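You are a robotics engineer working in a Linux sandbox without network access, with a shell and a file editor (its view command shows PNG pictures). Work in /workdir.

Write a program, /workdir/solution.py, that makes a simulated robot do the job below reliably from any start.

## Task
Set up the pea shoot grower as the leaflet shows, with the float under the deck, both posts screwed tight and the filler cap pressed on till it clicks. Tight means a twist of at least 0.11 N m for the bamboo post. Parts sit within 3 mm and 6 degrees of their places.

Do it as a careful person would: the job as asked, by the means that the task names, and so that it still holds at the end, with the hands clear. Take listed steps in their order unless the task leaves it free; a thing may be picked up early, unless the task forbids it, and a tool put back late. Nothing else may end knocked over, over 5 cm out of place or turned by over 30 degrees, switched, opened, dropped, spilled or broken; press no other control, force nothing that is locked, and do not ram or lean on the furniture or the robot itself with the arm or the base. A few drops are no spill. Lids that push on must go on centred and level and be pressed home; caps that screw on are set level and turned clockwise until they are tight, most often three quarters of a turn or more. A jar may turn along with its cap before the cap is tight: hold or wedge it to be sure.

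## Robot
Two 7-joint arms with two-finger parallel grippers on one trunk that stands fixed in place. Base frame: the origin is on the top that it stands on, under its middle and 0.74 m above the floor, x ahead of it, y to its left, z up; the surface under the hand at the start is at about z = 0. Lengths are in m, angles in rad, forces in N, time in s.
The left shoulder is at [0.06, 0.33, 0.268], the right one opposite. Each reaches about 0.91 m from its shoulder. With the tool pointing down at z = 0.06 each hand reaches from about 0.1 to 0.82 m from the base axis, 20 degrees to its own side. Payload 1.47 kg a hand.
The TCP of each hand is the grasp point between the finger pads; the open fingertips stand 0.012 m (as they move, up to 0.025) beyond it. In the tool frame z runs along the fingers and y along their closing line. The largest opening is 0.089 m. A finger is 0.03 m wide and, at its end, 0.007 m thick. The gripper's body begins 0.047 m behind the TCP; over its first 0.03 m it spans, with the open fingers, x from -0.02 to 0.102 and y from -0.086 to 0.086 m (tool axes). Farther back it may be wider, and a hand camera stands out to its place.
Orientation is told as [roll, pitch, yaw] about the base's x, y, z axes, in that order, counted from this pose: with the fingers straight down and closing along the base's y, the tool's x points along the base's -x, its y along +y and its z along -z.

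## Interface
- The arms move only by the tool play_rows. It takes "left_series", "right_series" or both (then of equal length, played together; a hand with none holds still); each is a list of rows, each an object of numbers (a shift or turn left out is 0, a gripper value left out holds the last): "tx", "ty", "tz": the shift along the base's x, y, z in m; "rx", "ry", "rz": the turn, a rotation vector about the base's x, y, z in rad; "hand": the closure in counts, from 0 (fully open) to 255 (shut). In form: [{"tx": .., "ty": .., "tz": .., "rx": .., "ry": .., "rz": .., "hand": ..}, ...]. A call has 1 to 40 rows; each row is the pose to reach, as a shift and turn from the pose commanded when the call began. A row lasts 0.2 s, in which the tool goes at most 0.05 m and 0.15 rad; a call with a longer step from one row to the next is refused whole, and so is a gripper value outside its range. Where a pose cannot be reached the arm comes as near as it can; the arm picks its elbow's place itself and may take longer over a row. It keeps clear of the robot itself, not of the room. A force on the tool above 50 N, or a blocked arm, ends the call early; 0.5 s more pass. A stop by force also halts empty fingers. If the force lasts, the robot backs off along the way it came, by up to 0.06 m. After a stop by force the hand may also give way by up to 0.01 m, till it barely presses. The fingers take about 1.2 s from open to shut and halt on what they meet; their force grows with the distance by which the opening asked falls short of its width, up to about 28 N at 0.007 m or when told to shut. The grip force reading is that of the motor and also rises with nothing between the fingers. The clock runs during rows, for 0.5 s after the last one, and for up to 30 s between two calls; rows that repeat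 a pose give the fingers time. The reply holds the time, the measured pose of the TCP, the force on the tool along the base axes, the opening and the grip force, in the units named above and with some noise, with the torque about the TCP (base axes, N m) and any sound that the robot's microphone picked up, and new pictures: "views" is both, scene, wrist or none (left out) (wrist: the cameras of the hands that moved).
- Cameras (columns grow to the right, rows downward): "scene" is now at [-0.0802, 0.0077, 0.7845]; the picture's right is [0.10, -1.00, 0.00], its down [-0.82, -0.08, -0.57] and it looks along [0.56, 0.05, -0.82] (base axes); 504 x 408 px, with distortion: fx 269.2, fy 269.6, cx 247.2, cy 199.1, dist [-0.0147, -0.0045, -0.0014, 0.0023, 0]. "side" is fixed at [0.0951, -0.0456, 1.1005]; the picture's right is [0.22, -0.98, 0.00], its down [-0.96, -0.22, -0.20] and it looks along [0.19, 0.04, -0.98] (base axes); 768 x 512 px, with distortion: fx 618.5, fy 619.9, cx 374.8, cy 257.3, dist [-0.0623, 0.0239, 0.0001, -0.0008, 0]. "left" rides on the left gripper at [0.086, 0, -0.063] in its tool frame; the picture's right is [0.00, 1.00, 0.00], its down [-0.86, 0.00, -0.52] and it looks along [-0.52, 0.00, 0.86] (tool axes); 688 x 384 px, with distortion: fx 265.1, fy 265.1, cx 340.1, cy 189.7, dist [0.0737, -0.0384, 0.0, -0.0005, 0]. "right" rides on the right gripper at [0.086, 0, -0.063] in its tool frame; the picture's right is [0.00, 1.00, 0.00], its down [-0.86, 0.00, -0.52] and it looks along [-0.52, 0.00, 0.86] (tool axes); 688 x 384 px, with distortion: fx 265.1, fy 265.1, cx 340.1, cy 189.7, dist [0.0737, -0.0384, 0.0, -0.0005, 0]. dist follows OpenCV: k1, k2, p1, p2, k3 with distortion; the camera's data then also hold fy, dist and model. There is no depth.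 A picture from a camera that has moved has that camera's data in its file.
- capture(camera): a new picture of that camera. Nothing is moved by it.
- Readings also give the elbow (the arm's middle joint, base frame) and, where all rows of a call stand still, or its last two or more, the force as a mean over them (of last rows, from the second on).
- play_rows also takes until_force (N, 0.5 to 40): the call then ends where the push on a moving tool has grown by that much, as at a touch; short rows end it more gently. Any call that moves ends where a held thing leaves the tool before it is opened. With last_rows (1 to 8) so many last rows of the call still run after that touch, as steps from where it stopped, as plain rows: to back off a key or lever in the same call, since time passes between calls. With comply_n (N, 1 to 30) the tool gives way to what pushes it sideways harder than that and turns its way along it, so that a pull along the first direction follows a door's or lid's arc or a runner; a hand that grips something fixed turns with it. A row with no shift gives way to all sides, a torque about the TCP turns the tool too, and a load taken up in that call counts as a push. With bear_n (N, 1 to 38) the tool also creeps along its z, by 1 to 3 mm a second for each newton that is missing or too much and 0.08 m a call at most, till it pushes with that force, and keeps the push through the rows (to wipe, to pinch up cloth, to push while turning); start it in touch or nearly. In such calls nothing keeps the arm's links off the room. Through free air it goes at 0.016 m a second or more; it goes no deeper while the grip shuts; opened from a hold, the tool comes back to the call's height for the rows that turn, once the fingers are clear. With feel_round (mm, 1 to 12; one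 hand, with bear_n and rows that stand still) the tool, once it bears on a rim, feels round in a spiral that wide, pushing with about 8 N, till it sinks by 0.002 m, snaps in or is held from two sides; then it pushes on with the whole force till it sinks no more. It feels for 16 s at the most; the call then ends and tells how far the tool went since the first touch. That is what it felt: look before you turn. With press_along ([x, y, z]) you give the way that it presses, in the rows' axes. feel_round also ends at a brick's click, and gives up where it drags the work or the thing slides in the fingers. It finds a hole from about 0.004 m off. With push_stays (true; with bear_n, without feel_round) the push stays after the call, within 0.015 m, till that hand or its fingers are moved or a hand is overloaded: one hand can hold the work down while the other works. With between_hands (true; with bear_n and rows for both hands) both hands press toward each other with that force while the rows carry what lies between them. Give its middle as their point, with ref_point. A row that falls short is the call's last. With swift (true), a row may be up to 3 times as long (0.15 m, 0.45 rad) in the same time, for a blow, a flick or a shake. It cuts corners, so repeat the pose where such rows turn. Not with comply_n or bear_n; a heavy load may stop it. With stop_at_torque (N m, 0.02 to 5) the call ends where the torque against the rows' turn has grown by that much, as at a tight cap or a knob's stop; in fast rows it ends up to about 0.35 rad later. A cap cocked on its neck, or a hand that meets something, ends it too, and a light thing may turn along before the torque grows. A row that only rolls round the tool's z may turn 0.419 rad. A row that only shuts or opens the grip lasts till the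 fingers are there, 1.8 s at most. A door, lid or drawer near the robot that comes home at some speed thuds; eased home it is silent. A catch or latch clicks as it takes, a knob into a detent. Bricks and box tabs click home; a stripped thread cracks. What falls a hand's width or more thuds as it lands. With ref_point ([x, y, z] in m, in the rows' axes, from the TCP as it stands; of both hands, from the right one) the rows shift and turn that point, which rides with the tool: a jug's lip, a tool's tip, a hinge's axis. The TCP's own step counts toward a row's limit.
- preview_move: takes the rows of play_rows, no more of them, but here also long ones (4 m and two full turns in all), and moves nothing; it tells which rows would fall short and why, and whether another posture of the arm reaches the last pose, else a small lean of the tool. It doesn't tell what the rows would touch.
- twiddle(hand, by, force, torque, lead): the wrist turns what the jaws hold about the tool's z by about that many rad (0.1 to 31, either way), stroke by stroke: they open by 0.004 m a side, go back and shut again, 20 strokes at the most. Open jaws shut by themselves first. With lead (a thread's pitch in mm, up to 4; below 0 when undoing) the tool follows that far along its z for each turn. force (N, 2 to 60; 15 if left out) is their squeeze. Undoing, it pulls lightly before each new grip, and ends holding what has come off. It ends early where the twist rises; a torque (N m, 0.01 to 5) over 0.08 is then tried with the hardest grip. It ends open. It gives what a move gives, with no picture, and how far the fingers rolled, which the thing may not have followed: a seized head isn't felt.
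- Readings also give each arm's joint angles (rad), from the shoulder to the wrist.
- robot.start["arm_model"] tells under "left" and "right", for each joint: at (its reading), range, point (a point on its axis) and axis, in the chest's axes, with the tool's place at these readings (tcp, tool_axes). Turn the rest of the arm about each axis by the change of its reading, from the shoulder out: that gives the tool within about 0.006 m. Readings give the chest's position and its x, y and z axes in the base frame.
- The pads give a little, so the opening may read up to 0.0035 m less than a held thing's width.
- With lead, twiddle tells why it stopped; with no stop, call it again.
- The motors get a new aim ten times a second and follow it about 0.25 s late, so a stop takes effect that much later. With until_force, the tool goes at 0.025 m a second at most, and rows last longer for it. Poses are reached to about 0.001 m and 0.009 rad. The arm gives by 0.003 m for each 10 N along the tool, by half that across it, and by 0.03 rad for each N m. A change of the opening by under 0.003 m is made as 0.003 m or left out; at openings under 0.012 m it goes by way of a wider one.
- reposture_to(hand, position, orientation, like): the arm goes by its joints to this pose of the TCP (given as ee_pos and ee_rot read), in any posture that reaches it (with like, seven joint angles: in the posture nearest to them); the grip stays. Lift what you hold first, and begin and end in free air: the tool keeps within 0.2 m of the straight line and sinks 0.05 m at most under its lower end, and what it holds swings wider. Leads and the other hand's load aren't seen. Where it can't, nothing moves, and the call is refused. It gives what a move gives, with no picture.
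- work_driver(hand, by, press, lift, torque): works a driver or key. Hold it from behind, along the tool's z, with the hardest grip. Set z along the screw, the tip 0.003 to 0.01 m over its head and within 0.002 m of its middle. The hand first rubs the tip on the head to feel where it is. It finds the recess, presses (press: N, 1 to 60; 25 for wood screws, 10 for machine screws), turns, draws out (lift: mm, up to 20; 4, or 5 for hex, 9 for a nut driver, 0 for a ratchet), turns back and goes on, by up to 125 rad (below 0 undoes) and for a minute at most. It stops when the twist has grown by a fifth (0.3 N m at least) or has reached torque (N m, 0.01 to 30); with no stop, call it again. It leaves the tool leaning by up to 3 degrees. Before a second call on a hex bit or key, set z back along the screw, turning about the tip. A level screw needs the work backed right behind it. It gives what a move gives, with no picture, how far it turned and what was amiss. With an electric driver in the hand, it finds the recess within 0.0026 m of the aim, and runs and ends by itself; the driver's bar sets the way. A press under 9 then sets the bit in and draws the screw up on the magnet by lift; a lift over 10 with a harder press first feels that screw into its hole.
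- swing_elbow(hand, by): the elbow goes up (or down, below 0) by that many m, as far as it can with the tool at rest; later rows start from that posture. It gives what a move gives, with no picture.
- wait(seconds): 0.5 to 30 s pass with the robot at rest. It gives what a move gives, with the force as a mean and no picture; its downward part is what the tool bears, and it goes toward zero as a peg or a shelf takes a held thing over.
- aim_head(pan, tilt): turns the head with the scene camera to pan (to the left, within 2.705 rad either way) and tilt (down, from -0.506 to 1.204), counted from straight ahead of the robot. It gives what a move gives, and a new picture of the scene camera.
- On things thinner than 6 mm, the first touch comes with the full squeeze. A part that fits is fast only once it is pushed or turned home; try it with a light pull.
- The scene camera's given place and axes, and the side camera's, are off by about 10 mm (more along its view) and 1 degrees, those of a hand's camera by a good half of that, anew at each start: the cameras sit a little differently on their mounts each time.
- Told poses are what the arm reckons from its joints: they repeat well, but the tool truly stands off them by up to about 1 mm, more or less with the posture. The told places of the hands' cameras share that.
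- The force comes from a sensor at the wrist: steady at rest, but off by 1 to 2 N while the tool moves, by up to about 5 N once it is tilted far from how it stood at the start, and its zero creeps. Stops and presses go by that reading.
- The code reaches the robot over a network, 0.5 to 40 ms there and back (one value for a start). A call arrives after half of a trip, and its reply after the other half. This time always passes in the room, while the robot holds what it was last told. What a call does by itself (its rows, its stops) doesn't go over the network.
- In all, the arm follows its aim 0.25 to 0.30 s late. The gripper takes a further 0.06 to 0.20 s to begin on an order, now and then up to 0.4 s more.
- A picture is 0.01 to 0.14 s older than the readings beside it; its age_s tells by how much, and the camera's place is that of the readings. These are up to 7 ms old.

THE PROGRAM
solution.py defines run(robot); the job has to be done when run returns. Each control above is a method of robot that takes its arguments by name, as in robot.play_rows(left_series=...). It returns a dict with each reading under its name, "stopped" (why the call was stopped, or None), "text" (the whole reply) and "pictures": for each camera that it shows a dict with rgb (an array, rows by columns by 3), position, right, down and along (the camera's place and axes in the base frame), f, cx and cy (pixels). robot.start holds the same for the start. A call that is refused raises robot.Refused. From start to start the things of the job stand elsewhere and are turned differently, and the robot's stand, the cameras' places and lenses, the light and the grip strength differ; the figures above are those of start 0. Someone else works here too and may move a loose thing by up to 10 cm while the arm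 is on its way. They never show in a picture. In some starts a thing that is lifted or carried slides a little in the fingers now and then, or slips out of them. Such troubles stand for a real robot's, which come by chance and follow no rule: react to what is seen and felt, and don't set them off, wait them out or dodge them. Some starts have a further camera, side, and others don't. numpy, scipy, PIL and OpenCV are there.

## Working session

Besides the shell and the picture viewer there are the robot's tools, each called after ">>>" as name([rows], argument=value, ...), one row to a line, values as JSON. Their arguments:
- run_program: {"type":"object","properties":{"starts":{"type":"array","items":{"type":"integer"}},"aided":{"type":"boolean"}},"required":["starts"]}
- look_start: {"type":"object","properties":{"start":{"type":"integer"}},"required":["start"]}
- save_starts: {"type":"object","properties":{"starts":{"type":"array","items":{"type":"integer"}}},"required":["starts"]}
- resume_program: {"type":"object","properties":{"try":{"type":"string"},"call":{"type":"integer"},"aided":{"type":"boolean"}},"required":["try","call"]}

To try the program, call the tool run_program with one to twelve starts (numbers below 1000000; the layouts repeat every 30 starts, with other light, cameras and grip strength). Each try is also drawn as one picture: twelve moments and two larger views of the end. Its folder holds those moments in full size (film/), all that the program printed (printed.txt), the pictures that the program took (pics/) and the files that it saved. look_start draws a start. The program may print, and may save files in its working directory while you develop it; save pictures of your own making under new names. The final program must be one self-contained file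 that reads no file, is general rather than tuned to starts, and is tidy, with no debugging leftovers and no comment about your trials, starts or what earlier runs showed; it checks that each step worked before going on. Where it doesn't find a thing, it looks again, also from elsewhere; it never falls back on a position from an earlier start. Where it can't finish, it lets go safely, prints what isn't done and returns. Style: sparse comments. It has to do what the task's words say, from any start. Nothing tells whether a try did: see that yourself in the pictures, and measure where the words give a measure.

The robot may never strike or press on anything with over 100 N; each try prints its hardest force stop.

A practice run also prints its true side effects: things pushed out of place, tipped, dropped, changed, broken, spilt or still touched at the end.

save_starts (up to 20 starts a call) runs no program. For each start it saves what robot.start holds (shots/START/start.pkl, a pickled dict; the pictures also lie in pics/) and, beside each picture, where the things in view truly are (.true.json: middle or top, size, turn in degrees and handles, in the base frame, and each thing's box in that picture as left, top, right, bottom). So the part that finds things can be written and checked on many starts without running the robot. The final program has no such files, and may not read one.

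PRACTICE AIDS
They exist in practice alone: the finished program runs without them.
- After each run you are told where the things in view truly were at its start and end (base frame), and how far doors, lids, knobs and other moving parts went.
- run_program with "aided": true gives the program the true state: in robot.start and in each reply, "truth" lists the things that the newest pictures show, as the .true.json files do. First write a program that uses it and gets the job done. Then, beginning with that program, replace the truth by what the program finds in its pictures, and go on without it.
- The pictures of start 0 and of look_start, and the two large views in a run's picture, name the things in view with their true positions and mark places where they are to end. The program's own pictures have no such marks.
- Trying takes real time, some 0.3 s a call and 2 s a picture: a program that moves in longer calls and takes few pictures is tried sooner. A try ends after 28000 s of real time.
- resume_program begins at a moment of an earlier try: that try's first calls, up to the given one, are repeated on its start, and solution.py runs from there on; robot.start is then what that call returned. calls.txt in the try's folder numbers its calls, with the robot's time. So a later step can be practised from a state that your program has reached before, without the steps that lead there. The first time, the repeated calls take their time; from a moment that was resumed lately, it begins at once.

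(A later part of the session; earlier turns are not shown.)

>>> run_program(starts=[47,48,50,53,55,58])

```text
start 47: the program ran to its end; ended at 272 s after 147 calls; force stops 0; side effects: none; picture: runs/028_start47/film.png
truly, at the start (base frame, m): grower trough middle [0.332, -0.022, 0.043], turned -171.0 degrees; water float middle [0.242, 0.328, 0.045], turned -95.0 degrees; pot deck middle [0.444, 0.346, 0.031], turned -95.0 degrees; plant pot middle [0.354, -0.209, 0.032], turned -90.0 degrees; seedling middle [0.249, -0.208, 0.041], turned -90.0 degrees; seedling dome middle [0.459, -0.209, 0.043], turned -90.0 degrees; plant pot middle [0.353, -0.294, 0.032], turned -90.0 degrees; seedling middle [0.248, -0.293, 0.041], turned -90.0 degrees; seedling dome middle [0.458, -0.294, 0.043], turned -90.0 degrees; plant pot middle [0.353, -0.379, 0.032], turned -90.0 degrees; seedling middle [0.248, -0.378, 0.041], turned -90.0 degrees; seedling dome middle [0.458, -0.379, 0.043], turned -90.0 degrees; bamboo rail middle [0.34, 0.355, 0.018], turned -95.0 degrees; filler cap middle [0.237, 0.269, 0.012], turned -95.0 degrees; bamboo post middle [0.253, 0.458, 0.07], turned -95.0 degrees; bamboo post middle [0.248, 0.393, 0.07], turned -95.0 degrees
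truly, at the end (base frame, m): grower trough middle [0.332, -0.022, 0.043], turned -171.0 degrees; water float middle [0.242, 0.328, 0.045], turned -95.0 degrees; pot deck middle [0.444, 0.346, 0.031], turned -95.0 degrees; plant pot middle [0.354, -0.209, 0.032], turned -90.0 degrees; seedling middle [0.242, -0.215, 0.041], turned -94.0 degrees; seedling dome middle [0.459, -0.209, 0.043], turned -90.0 degrees; plant pot middle [0.353, -0.294, 0.032], turned -90.0 degrees; seedling middle [0.238, -0.297, 0.041], turned -172.0 degrees; seedling dome middle [0.458, -0.294, 0.043], turned -90.0 degrees; plant pot middle [0.353, -0.379, 0.032], turned -90.0 degrees; seedling middle [0.239, -0.385, 0.041], turned -70.0 degrees; seedling dome middle [0.458, -0.379, 0.043], turned -90.0 degrees; bamboo rail middle [0.34, 0.355, 0.018], turned -95.0 degrees; filler cap middle [0.237, 0.269, 0.012], turned -95.0 degrees; bamboo post middle [0.253, 0.458, 0.07], turned -95.0 degrees; bamboo post middle [0.248, 0.393, 0.07], turned -95.0 degrees
real 320 cpu 24

start 48: the program ran to its end; ended at 388 s after 228 calls; force stops 0; side effects: none; picture: runs/028_start48/film.png
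truly, at the start (base frame, m): grower trough middle [0.372, 0.067, 0.043], turned -162.0 degrees; water float middle [0.263, 0.295, 0.045], turned -90.0 degrees; pot deck middle [0.463, 0.33, 0.031], turned -90.0 degrees; plant pot middle [0.338, -0.208, 0.032], turned -84.0 degrees; seedling middle [0.234, -0.219, 0.041], turned -84.0 degrees; seedling dome middle [0.443, -0.196, 0.043], turned -84.0 degrees; plant pot middle [0.364, -0.296, 0.032], turned -48.0 degrees; seedling middle [0.243, -0.303, 0.041], turned -84.0 degrees; seedling dome middle [0.452, -0.281, 0.043], turned -84.0 degrees; plant pot middle [0.357, -0.377, 0.032], turned -84.0 degrees; seedling middle [0.252, -0.388, 0.041], turned -84.0 degrees; seedling dome middle [0.461, -0.365, 0.043], turned -84.0 degrees; bamboo rail middle [0.358, 0.33, 0.018], turned -90.0 degrees; filler cap middle [0.263, 0.235, 0.012], turned -90.0 degrees; bamboo post middle [0.263, 0.425, 0.07], turned -90.0 degrees; bamboo post middle [0.263, 0.36, 0.07], turned -90.0 degrees
truly, at the end (base frame, m): grower trough middle [0.372, 0.067, 0.043], turned -162.0 degrees; water float middle [0.263, 0.295, 0.045], turned -90.0 degrees; pot deck middle [0.463, 0.33, 0.031], turned -90.0 degrees; plant pot middle [0.338, -0.208, 0.032], turned -84.0 degrees; seedling middle [0.23, -0.242, 0.041], turned -94.0 degrees; seedling dome middle [0.443, -0.196, 0.043], turned -84.0 degrees; plant pot middle [0.364, -0.296, 0.032], turned -48.0 degrees; seedling middle [0.218, -0.327, 0.021], turned -80.0 degrees; seedling dome middle [0.452, -0.281, 0.043], turned -84.0 degrees; plant pot middle [0.357, -0.377, 0.032], turned -84.0 degrees; seedling middle [0.241, -0.39, 0.041], turned -119.0 degrees; seedling dome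 middle [0.461, -0.365, 0.043], turned -84.0 degrees; bamboo rail middle [0.358, 0.33, 0.018], turned -90.0 degrees; filler cap middle [0.263, 0.235, 0.012], turned -90.0 degrees; bamboo post middle [0.263, 0.425, 0.07], turned -90.0 degrees; bamboo post middle [0.263, 0.36, 0.07], turned -90.0 degrees
real 456 cpu 19

start 50: the program ran to its end; ended at 347 s after 194 calls; force stops 0; side effects: none; picture: runs/028_start50/film.png
truly, at the start (base frame, m): grower trough middle [0.334, 0.028, 0.043], turned -112.0 degrees; water float middle [0.258, 0.297, 0.045], turned -90.0 degrees; pot deck middle [0.458, 0.331, 0.031], turned -91.0 degrees; plant pot middle [0.358, -0.2, 0.032], turned -89.0 degrees; seedling middle [0.253, -0.201, 0.041], turned -89.0 degrees; seedling dome middle [0.463, -0.199, 0.043], turned -89.0 degrees; plant pot middle [0.325, -0.292, 0.032], turned -139.0 degrees; seedling middle [0.254, -0.286, 0.041], turned -89.0 degrees; seedling dome middle [0.464, -0.284, 0.043], turned -89.0 degrees; plant pot middle [0.36, -0.37, 0.032], turned -89.0 degrees; seedling middle [0.255, -0.371, 0.041], turned -89.0 degrees; seedling dome middle [0.465, -0.369, 0.043], turned -89.0 degrees; bamboo rail middle [0.353, 0.332, 0.018], turned -90.0 degrees; filler cap middle [0.258, 0.237, 0.012], turned -90.0 degrees; bamboo post middle [0.259, 0.427, 0.07], turned -90.0 degrees; bamboo post middle [0.259, 0.362, 0.07], turned -90.0 degrees
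truly, at the end (base frame, m): grower trough middle [0.334, 0.028, 0.043], turned -112.0 degrees; water float middle [0.258, 0.297, 0.045], turned -90.0 degrees; pot deck middle [0.458, 0.331, 0.031], turned -91.0 degrees; plant pot middle [0.358, -0.2, 0.032], turned -89.0 degrees; seedling middle [0.254, -0.235, 0.041], turned -64.0 degrees; seedling dome middle [0.463, -0.199, 0.043], turned -89.0 degrees; plant pot middle [0.325, -0.292, 0.032], turned -139.0 degrees; seedling middle [0.254, -0.286, 0.041], turned -89.0 degrees; seedling dome middle [0.464, -0.284, 0.043], turned -89.0 degrees; plant pot middle [0.36, -0.37, 0.032], turned -89.0 degrees; seedling middle [0.244, -0.373, 0.041], turned -108.0 degrees; seedling dome middle [0.465, -0.369, 0.043], turned -89.0 degrees; bamboo rail middle [0.353, 0.332, 0.018], turned -90.0 degrees; filler cap middle [0.258, 0.237, 0.012], turned -90.0 degrees; bamboo post middle [0.259, 0.427, 0.07], turned -90.0 degrees; bamboo post middle [0.259, 0.362, 0.07], turned -90.0 degrees
real 411 cpu 18

start 53: the program ran to its end; ended at 369 s after 208 calls; force stops 0; side effects: none; picture: runs/028_start53/film.png
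truly, at the start (base frame, m): grower trough middle [0.341, 0.008, 0.043], turned -158.0 degrees; water float middle [0.249, 0.311, 0.045], turned -94.0 degrees; pot deck middle [0.451, 0.331, 0.031], turned -95.0 degrees; plant pot middle [0.352, -0.203, 0.032], turned -98.0 degrees; seedling middle [0.248, -0.188, 0.041], turned -98.0 degrees; seedling dome middle [0.456, -0.218, 0.043], turned -98.0 degrees; plant pot middle [0.34, -0.287, 0.032], turned -98.0 degrees; seedling middle [0.236, -0.272, 0.041], turned -98.0 degrees; seedling dome middle [0.444, -0.302, 0.043], turned -98.0 degrees; plant pot middle [0.328, -0.371, 0.032], turned -98.0 degrees; seedling middle [0.224, -0.356, 0.041], turned -98.0 degrees; seedling dome middle [0.432, -0.386, 0.043], turned -98.0 degrees; bamboo rail middle [0.346, 0.339, 0.018], turned -94.0 degrees; filler cap middle [0.244, 0.252, 0.012], turned -94.0 degrees; bamboo post middle [0.259, 0.441, 0.07], turned -94.0 degrees; bamboo post middle [0.254, 0.376, 0.07], turned -94.0 degrees
truly, at the end (base frame, m): grower trough middle [0.341, 0.008, 0.043], turned -158.0 degrees; water float middle [0.249, 0.311, 0.045], turned -94.0 degrees; pot deck middle [0.451, 0.331, 0.031], turned -95.0 degrees; plant pot middle [0.352, -0.203, 0.032], turned -98.0 degrees; seedling middle [0.234, -0.195, 0.041], turned -102.0 degrees; seedling dome middle [0.456, -0.218, 0.043], turned -98.0 degrees; plant pot middle [0.341, -0.287, 0.032], turned -99.0 degrees; seedling middle [0.279, -0.265, 0.021], turned -94.0 degrees; seedling dome middle [0.444, -0.302, 0.043], turned -98.0 degrees; plant pot middle [0.328, -0.371, 0.032], turned -98.0 degrees; seedling middle [0.222, -0.304, 0.021], turned 44.0 degrees; seedling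 dome middle [0.432, -0.386, 0.043], turned -98.0 degrees; bamboo rail middle [0.346, 0.339, 0.018], turned -94.0 degrees; filler cap middle [0.244, 0.252, 0.012], turned -94.0 degrees; bamboo post middle [0.259, 0.441, 0.07], turned -94.0 degrees; bamboo post middle [0.254, 0.376, 0.07], turned -94.0 degrees
real 439 cpu 25

start 55: the program ran to its end; ended at 468 s after 275 calls; force stops 0; side effects: none; picture: runs/028_start55/film.png
truly, at the start (base frame, m): grower trough middle [0.333, 0.031, 0.043], turned -89.0 degrees; water float middle [0.241, 0.325, 0.045], turned -93.0 degrees; pot deck middle [0.442, 0.351, 0.031], turned -93.0 degrees; plant pot middle [0.337, -0.206, 0.032], turned -85.0 degrees; seedling middle [0.233, -0.215, 0.041], turned -85.0 degrees; seedling dome middle [0.442, -0.197, 0.043], turned -85.0 degrees; plant pot middle [0.344, -0.291, 0.032], turned -85.0 degrees; seedling middle [0.24, -0.3, 0.041], turned -85.0 degrees; seedling dome middle [0.449, -0.282, 0.043], turned -85.0 degrees; plant pot middle [0.352, -0.375, 0.032], turned -85.0 degrees; seedling middle [0.247, -0.384, 0.041], turned -85.0 degrees; seedling dome middle [0.456, -0.367, 0.043], turned -85.0 degrees; bamboo rail middle [0.338, 0.356, 0.018], turned -93.0 degrees; filler cap middle [0.238, 0.265, 0.012], turned -93.0 degrees; bamboo post middle [0.247, 0.455, 0.07], turned -93.0 degrees; bamboo post middle [0.244, 0.39, 0.07], turned -93.0 degrees
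truly, at the end (base frame, m): grower trough middle [0.333, 0.031, 0.043], turned -89.0 degrees; water float middle [0.241, 0.325, 0.045], turned -93.0 degrees; pot deck middle [0.442, 0.351, 0.031], turned -93.0 degrees; plant pot middle [0.337, -0.206, 0.032], turned -85.0 degrees; seedling middle [0.228, -0.233, 0.041], turned -102.0 degrees; seedling dome middle [0.442, -0.197, 0.043], turned -85.0 degrees; plant pot middle [0.344, -0.291, 0.032], turned -85.0 degrees; seedling middle [0.236, -0.314, 0.041], turned -77.0 degrees; seedling dome middle [0.449, -0.282, 0.043], turned -85.0 degrees; plant pot middle [0.352, -0.375, 0.032], turned -85.0 degrees; seedling middle [0.236, -0.384, 0.041], turned -43.0 degrees; seedling dome middle [0.456, -0.367, 0.043], turned -85.0 degrees; bamboo rail middle [0.338, 0.356, 0.018], turned -93.0 degrees; filler cap middle [0.238, 0.265, 0.012], turned -93.0 degrees; bamboo post middle [0.247, 0.455, 0.07], turned -93.0 degrees; bamboo post middle [0.244, 0.39, 0.07], turned -93.0 degrees
real 536 cpu 19

start 58: the program ran to its end; ended at 456 s after 275 calls; force stops 0; side effects: none; picture: runs/028_start58/film.png
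truly, at the start (base frame, m): grower trough middle [0.345, 0.015, 0.043], turned 147.0 degrees; water float middle [0.254, 0.317, 0.045], turned -86.0 degrees; pot deck middle [0.451, 0.365, 0.031], turned -86.0 degrees; plant pot middle [0.343, -0.194, 0.032], turned -89.0 degrees; seedling middle [0.238, -0.196, 0.041], turned -89.0 degrees; seedling dome middle [0.448, -0.193, 0.043], turned -89.0 degrees; plant pot middle [0.322, -0.287, 0.032], turned 163.0 degrees; seedling middle [0.24, -0.281, 0.041], turned -89.0 degrees; seedling dome middle [0.45, -0.278, 0.043], turned -89.0 degrees; plant pot middle [0.346, -0.364, 0.032], turned -89.0 degrees; seedling middle [0.241, -0.366, 0.041], turned -89.0 degrees; seedling dome middle [0.451, -0.363, 0.043], turned -89.0 degrees; bamboo rail middle [0.346, 0.358, 0.018], turned -86.0 degrees; filler cap middle [0.257, 0.257, 0.012], turned -86.0 degrees; bamboo post middle [0.245, 0.447, 0.07], turned -86.0 degrees; bamboo post middle [0.249, 0.382, 0.07], turned -86.0 degrees
truly, at the end (base frame, m): grower trough middle [0.345, 0.015, 0.043], turned 147.0 degrees; water float middle [0.254, 0.317, 0.045], turned -86.0 degrees; pot deck middle [0.451, 0.365, 0.031], turned -86.0 degrees; plant pot middle [0.343, -0.194, 0.032], turned -89.0 degrees; seedling middle [0.229, -0.201, 0.041], turned -103.0 degrees; seedling dome middle [0.448, -0.193, 0.043], turned -89.0 degrees; plant pot middle [0.322, -0.287, 0.032], turned 163.0 degrees; seedling middle [0.218, -0.307, 0.041], turned -41.0 degrees; seedling dome middle [0.45, -0.278, 0.043], turned -89.0 degrees; plant pot middle [0.346, -0.364, 0.032], turned -89.0 degrees; seedling middle [0.233, -0.358, 0.041], turned -59.0 degrees; seedling dome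 middle [0.451, -0.363, 0.043], turned -89.0 degrees; bamboo rail middle [0.346, 0.358, 0.018], turned -86.0 degrees; filler cap middle [0.257, 0.257, 0.012], turned -86.0 degrees; bamboo post middle [0.245, 0.447, 0.07], turned -86.0 degrees; bamboo post middle [0.249, 0.382, 0.07], turned -86.0 degrees
real 526 cpu 23
```

```bash
cd /workdir; ls; ls runs | tail -20; wc -l src/*; for s in 47 48 50 53 55 58; do echo == $s; grep DROP runs/028_start$s/log.txt | head -30; done
```

```text
dev
pics
runs
shots
solution.py
src
start0
tmp
026_start66
026_start68
027_start47
027_start48
027_start50
027_start51
027_start52
027_start53
027_start55
027_start56
027_start58
027_start59
027_start71
027_start74
028_start47
028_start48
028_start50
028_start53
028_start55
028_start58
   94 src/10_geometry.py
   82 src/20_parts.py
  179 src/30_vision.py
   85 src/32_search.py
   60 src/35_mount.py
  147 src/40_arm.py
   87 src/50_plan.py
  446 src/60_job.py
 1180 total
== 47
DROP [0.044  0.0339 6.2    0.0441 0.2    0.442  0.547  0.9833]
DROP [ 0.0385  0.0339  5.6     0.038   0.1    -1.1816  4.8423  0.2787]
DROP [ 0.044   0.0339  5.6     0.0441  0.1     2.6963 -3.3738  1.    ]
DROP [0.0385 0.0339 5.2    0.038  0.1    2.1022 1.2583 1.    ]
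DROP [0.037  0.0339 5.9    0.0371 0.     2.7738 4.8558 0.9833]
DROP [ 0.036   0.0345  6.1     0.0365  0.1    -0.5803 -3.6047  0.9836]
DROP [ 0.044   0.0339  5.6     0.0444  0.     -2.4133  4.528   0.9997]
DROP [ 0.0385  0.0339  5.3     0.0383  0.1     3.2613 -5.5538  1.    ]
DROP [ 0.037   0.0345  5.9     0.0371  0.2    -0.2704 -0.1914  1.    ]
DROP [0.036  0.0345 6.     0.0365 0.     0.5039 0.6714 1.    ]
DROP [0.044  0.0345 5.5    0.0444 0.     0.1909 0.6338 1.    ]
DROP [ 0.0385  0.0339  5.1     0.0383  0.1    -0.2074  0.2802  1.    ]
DROP [ 0.037   0.0339  5.5     0.0371  0.     -0.3021  0.2662  1.    ]
DROP [ 0.036   0.0339  4.7     0.036   0.     -0.0888  0.0726  1.    ]
DROP [ 0.044   0.0345  5.9     0.0435  0.      0.2618 -2.0049  1.    ]
DROP [ 0.0385  0.0345  5.7     0.0383  0.1    -0.0377  0.3811  1.    ]
DROP [0.037  0.0345 5.4    0.0371 0.     1.9632 3.0789 0.3013]
== 48
DROP [ 0.044   0.0344  6.8     0.0444  0.2    -0.4875  0.1096  0.9831]
DROP [0.0385 0.0344 6.1    0.0384 0.     0.0315 0.2629 0.9661]
DROP [0.037  0.0344 5.5    0.0372 0.1    0.9022 0.5076 0.9831]
DROP [ 0.036   0.0344  6.      0.0352  0.     -0.1501 -0.094   0.9831]
DROP [ 0.044   0.0344  5.      0.0444  0.     -0.4069  0.1259  0.9661]
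DROP [ 0.0385  0.034   5.2     0.038   0.1    -0.0173 -0.0019  0.9661]
DROP [ 0.037   0.034   5.2     0.0372  0.1    -0.4224  0.0569  0.9492]
DROP [0.036  0.0335 5.6    0.036  0.1    1.7154 0.3131 0.9831]
DROP [0.044  0.0335 5.7    0.044  0.     0.6022 1.594  0.9492]
DROP [ 0.0385  0.034   5.1     0.0392  0.      6.8087 -4.7478  0.8246]
DROP [0.037  0.0344 5.4    0.0372 0.2    0.3734 8.2472 0.9661]
DROP [0.036  0.0344 5.1    0.0364 0.     0.228  0.4404 0.9322]
DROP [0.044  0.0344 5.8    0.0444 0.     0.2417 3.6323 0.9492]
DROP [0.0385 0.0344 5.6    0.0384 0.2    1.5627 8.0041 0.9831]
DROP [0.037  0.0344 5.2    0.0372 0.     3.0772 4.8347 0.9831]
DROP [ 0.036   0.034   4.8     0.036   0.2     1.7046 -5.8349  0.8833]
DROP [0.044  0.034  5.3    0.044  0.     0.3551 0.5853 0.9831]
DROP [0.0385 0.034  5.6    0.0392 0.     0.5603 0.2747 0.9831]
DROP [0.037  0.0335 5.7    0.0372 0.     0.5231 0.9703 1.    ]
DROP [0.036  0.034  6.1    0.036  0.     1.3443 4.6046 0.9153]
DROP [ 0.044   0.034   5.7     0.044   0.1     5.4538 -7.1897  0.8305]
DROP [0.0385 0.0344 6.     0.0384 0.1    0.4665 3.0704 0.9492]
DROP [0.037  0.034  5.1    0.0372 0.1    1.2046 3.0154 0.9661]
DROP [0.036  0.034  5.4    0.036  0.2    0.1895 0.4574 0.9721]
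DROP [ 0.044   0.034   5.4     0.044   0.     -1.7261  0.0582  0.9831]
DROP [ 0.0385  0.034   6.1     0.0392  0.      1.8086 -0.4606  0.9828]
DROP [ 0.037   0.0344  6.1     0.0372  0.     -0.5268  1.2944  0.9831]
DROP [ 0.036   0.0344  5.4     0.0364  0.1    -0.3466  3.1427  0.9667]
DROP [ 0.044   0.034   5.2     0.044   0.     -0.2461  1.3523  0.091 ]
== 50
DROP [ 0.044   0.034   5.4     0.044   0.     -0.4489  0.7736  1.    ]
DROP [ 0.0385  0.034   6.3     0.0388  0.1    -0.2213 -0.128   1.    ]
DROP [0.037  0.0337 5.9    0.0367 0.1    1.0142 2.0636 1.    ]
DROP [ 0.036   0.0337  5.8     0.036   0.1    -2.8909 -2.0052  1.    ]
DROP [0.044  0.0337 5.8    0.044  0.1    0.7068 5.2322 1.    ]
DROP [0.0385 0.034  5.4    0.0384 0.     1.8633 1.0625 0.9194]
DROP [0.037  0.034  6.     0.0372 0.2    1.6507 2.8353 1.    ]
DROP [0.036  0.034  6.2    0.036  0.1    0.7058 1.9311 1.    ]
DROP [0.044  0.034  6.1    0.044  0.     1.342  5.6018 1.    ]
DROP [0.0385 0.034  5.9    0.0393 0.     3.0434 6.9876 1.    ]
DROP [0.037  0.0343 6.4    0.0372 0.1    0.5815 6.3175 1.    ]
DROP [ 0.036   0.0343  6.5     0.036   0.1    -0.493   5.3827  1.    ]
DROP [ 0.044   0.034   6.      0.044   0.     -0.4471 -0.1797  1.    ]
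DROP [ 0.0385  0.034   6.3     0.0393  0.1    -0.0085  0.6459  1.    ]
DROP [0.037  0.034  6.3    0.0372 0.1    0.1618 0.1442 1.    ]
DROP [ 0.036   0.034   5.9     0.036   0.     -0.3824 -1.4355  1.    ]
DROP [ 0.044   0.034   6.2     0.044   0.1     4.7375 -5.6147  0.918 ]
DROP [ 0.0385  0.0343  5.9     0.0384  0.      0.0851 -0.2899  1.    ]
DROP [0.037  0.034  6.5    0.0372 0.     0.2498 0.872  1.    ]
DROP [ 0.036   0.034   6.5     0.036   0.     -0.8354  1.9156  1.    ]
DROP [0.044  0.034  6.4    0.044  0.2    0.7813 2.1315 1.    ]
DROP [0.0385 0.034  4.8    0.0381 0.1    0.9613 3.5647 1.    ]
DROP [0.037  0.0337 5.5    0.0372 0.1    4.162  5.2434 0.9508]
DROP [0.036  0.0343 6.5    0.0364 0.     0.164  0.0488 0.9516]
== 53
DROP [ 0.044   0.0343  6.      0.0444  0.      5.2995 -8.1618  0.8393]
DROP [ 0.0385  0.0339  4.9     0.0385  0.1    -1.4598  3.1502  1.    ]
DROP [0.037  0.0343 5.5    0.0371 0.1    1.3254 0.349  0.9286]
DROP [ 0.036   0.0343  5.1     0.0364  0.      0.6531 -0.1419  0.9643]
DROP [0.044  0.0343 5.4    0.0444 0.1    0.1831 0.4003 1.    ]
DROP [ 0.0385  0.0339  5.7     0.0392  0.1    -1.293   1.9865  1.    ]
DROP [0.037  0.0339 6.     0.0371 0.     0.     0.     0.    ]
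DROP [0.044  0.0343 5.6    0.0444 0.2    0.208  0.1282 1.    ]
DROP [ 0.0385  0.0339  4.8     0.0385  0.1    -0.0288 -0.5145  1.    ]
DROP [ 0.037   0.0339  6.3     0.0371  0.      3.8401 -3.4707  0.8571]
DROP [0.036  0.0339 5.1    0.0364 0.     0.0895 3.1811 1.    ]
DROP [ 0.044   0.0339  5.6     0.0444  0.      0.0362 -0.0359  1.    ]
DROP [ 0.0385  0.0336  5.8     0.0392  0.     -4.1708  2.9535  1.    ]
DROP [ 0.037   0.0343  6.      0.0371  0.1    -0.4279  0.7956  1.    ]
DROP [ 0.036   0.0343  6.7     0.036   0.1    -0.17   -0.2187  1.    ]
DROP [ 0.044   0.0343  5.7     0.0444  0.      5.3038 -7.3007  0.8727]
DROP [0.0385 0.0339 5.3    0.0385 0.1    3.7109 4.7625 0.9298]
DROP [0.037  0.0343 4.8    0.0371 0.1    0.0129 0.0858 0.9821]
DROP [ 0.036   0.0339  5.6     0.0364  0.1     7.0729 -2.4406  0.7857]
DROP [ 0.044   0.0339  5.      0.0444  0.     -0.609   1.6599  0.8489]
DROP [ 0.0385  0.0339  5.4     0.0385  0.     -0.7767 -2.6257  0.9051]
DROP [0.037  0.0343 5.7    0.0374 0.1    0.2398 3.3523 0.845 ]
DROP [ 0.036   0.0343  4.9     0.0364  0.1    -0.9705  1.1629  0.8341]
DROP [ 0.044   0.0339  4.8     0.0444  0.     -1.4409 -1.4747  0.8575]
DROP [ 0.0385  0.0343  4.9     0.0385  0.1    -0.1206  0.0232  0.8646]
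DROP [0.037  0.0339 5.     0.0371 0.1    0.     0.     0.    ]
== 55
DROP [0.044  0.0344 5.7    0.044  0.1    2.8803 3.9073 0.8689]
DROP [ 0.0385  0.0344  5.5     0.0384  0.      0.6547 -0.7632  1.    ]
DROP [ 0.037   0.034   5.4     0.0372  0.      0.2155 -0.4471  0.9508]
DROP [ 0.036   0.034   5.6     0.036   0.1     0.4697 -0.5721  1.    ]
DROP [ 0.044   0.034   5.5     0.044   0.     -0.0979 -0.3167  1.    ]
DROP [0.0385 0.034  5.5    0.0392 0.1    5.8687 6.4689 0.8361]
DROP [ 0.037   0.0344  6.6     0.0372  0.1     0.7262 -3.6849  0.9964]
DROP [ 0.036   0.0344  5.6     0.0364  0.2    -0.5774 -0.4481  0.9836]
DROP [ 0.044   0.034   5.8     0.044   0.     -0.3355 -0.1497  0.9788]
DROP [ 0.0385  0.034   5.8     0.0392  0.      0.2417 -0.1465  0.9672]
DROP [0.037  0.034  5.2    0.0372 0.     2.9526 5.9048 0.8997]
DROP [ 0.036   0.0344  5.6     0.0364  0.1    -0.492   0.2239  0.9836]
DROP [ 0.044   0.034   5.1     0.044   0.1    -0.1377  0.4196  1.    ]
DROP [0.0385 0.0335 5.9    0.0392 0.     0.1721 0.0434 1.    ]
DROP [0.037  0.0335 5.3    0.0372 0.1    0.7048 0.8255 0.9016]
DROP [ 0.036   0.034   5.6     0.036   0.1    -0.2048  3.2955  1.    ]
DROP [ 0.044   0.0335  5.      0.044   0.1    -0.1036 -0.3045  1.    ]
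DROP [0.0385 0.0335 4.8    0.0392 0.1    3.6227 5.2271 0.9508]
DROP [ 0.037   0.0344  6.5     0.0372  0.     -0.0014 -0.0852  1.    ]
DROP [0.036  0.0344 6.1    0.0364 0.1    0.1957 0.1147 1.    ]
DROP [ 0.044   0.0344  5.6     0.0444  0.1    -0.2763  0.0792  1.    ]
DROP [ 0.0385  0.0344  5.5     0.0384  0.1     0.2029 -0.894   1.    ]
DROP [0.037  0.0344 5.9    0.0372 0.     1.5309 3.5248 0.8852]
DROP [0.036  0.0344 5.2    0.0364 0.     0.5788 1.2941 1.    ]
DROP [0.044  0.0344 6.1    0.0444 0.     2.7771 6.0417 0.8831]
DROP [0.0385 0.034  5.     0.038  0.1    0.1188 0.2538 0.9836]
DROP [0.037  0.034  5.3    0.0372 0.     0.3846 0.1252 0.9836]
DROP [ 0.036   0.0335  5.5     0.036   0.     -3.0441 -2.1256  1.    ]
DROP [ 0.044   0.0335  5.5     0.044   0.     -0.5832 -0.1967  1.    ]
DROP [ 0.0385  0.0335  5.4     0.0388  0.      1.6034 -0.3649  0.918 ]
== 58
DROP [ 0.044   0.034   5.6     0.044   0.1    -1.0965  0.7443  1.    ]
DROP [ 0.0385  0.034   5.6     0.038   0.2    -0.1573 -0.1775  0.9841]
DROP [ 0.037   0.034   4.8     0.0372  0.1    -0.4946  0.1666  1.    ]
DROP [ 0.036   0.034   4.7     0.036   0.1     5.281  -5.2789  0.9048]
DROP [0.044  0.034  4.8    0.044  0.     2.9044 0.9285 0.9531]
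DROP [0.0385 0.034  5.     0.0384 0.     1.9249 3.4487 0.9688]
DROP [ 0.037   0.0344  5.5     0.0372  0.1    -1.2838  5.7649  1.    ]
DROP [ 0.036   0.034   4.8     0.0364  0.2    -0.557  -0.281   0.9844]
DROP [0.044  0.034  4.5    0.044  0.1    0.7598 0.831  0.9538]
DROP [ 0.0385  0.034   5.6     0.038   0.     -1.0244  0.1723  1.    ]
DROP [ 0.037   0.034   5.      0.0372  0.      0.026  -0.1275  1.    ]
DROP [ 0.036   0.034   5.      0.036   0.      3.7895 -7.0338  0.9524]
DROP [0.044  0.034  5.4    0.044  0.     2.6418 4.4901 0.8906]
DROP [ 0.0385  0.0344  5.2     0.0384  0.      1.0693 -0.9965  1.    ]
DROP [ 0.037   0.034   5.1     0.0372  0.1    -0.3856  0.0641  1.    ]
DROP [0.036  0.034  5.2    0.036  0.1    0.292  0.3823 1.    ]
DROP [ 0.044   0.0336  4.6     0.044   0.2     0.2664 -3.697   1.    ]
DROP [ 0.0385  0.034   5.5     0.0392  0.1     1.8499 -2.7362  0.9844]
DROP [ 0.037   0.034   5.3     0.0372  0.      0.9035 -3.4526  1.    ]
DROP [0.036  0.034  4.8    0.036  0.     0.0706 0.193  1.    ]
DROP [0.044  0.0336 5.     0.044  0.     2.0997 0.1716 0.9844]
DROP [0.0385 0.0344 6.     0.0384 0.     0.4494 0.4082 0.9844]
DROP [ 0.037   0.0344  5.1     0.0372  0.1     0.1895 -0.5486  0.9844]
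DROP [ 0.036   0.0344  4.9     0.0364  0.2     1.5816 -1.48    0.9375]
DROP [0.044  0.0344 5.6    0.0436 0.     3.588  8.1967 0.873 ]
DROP [0.0385 0.0344 5.2    0.0384 0.     0.3746 3.0324 1.    ]
DROP [ 0.037   0.0344  5.2     0.0372  0.1     0.1163 -0.4169  1.    ]
DROP [ 0.036   0.0344  5.      0.0364  0.     -0.4886 -0.8559  1.    ]
DROP [0.044  0.0344 4.3    0.0444 0.     4.0072 7.787  1.    ]
DROP [0.0385 0.034  5.     0.038  0.     2.4636 1.7298 0.8906]
```

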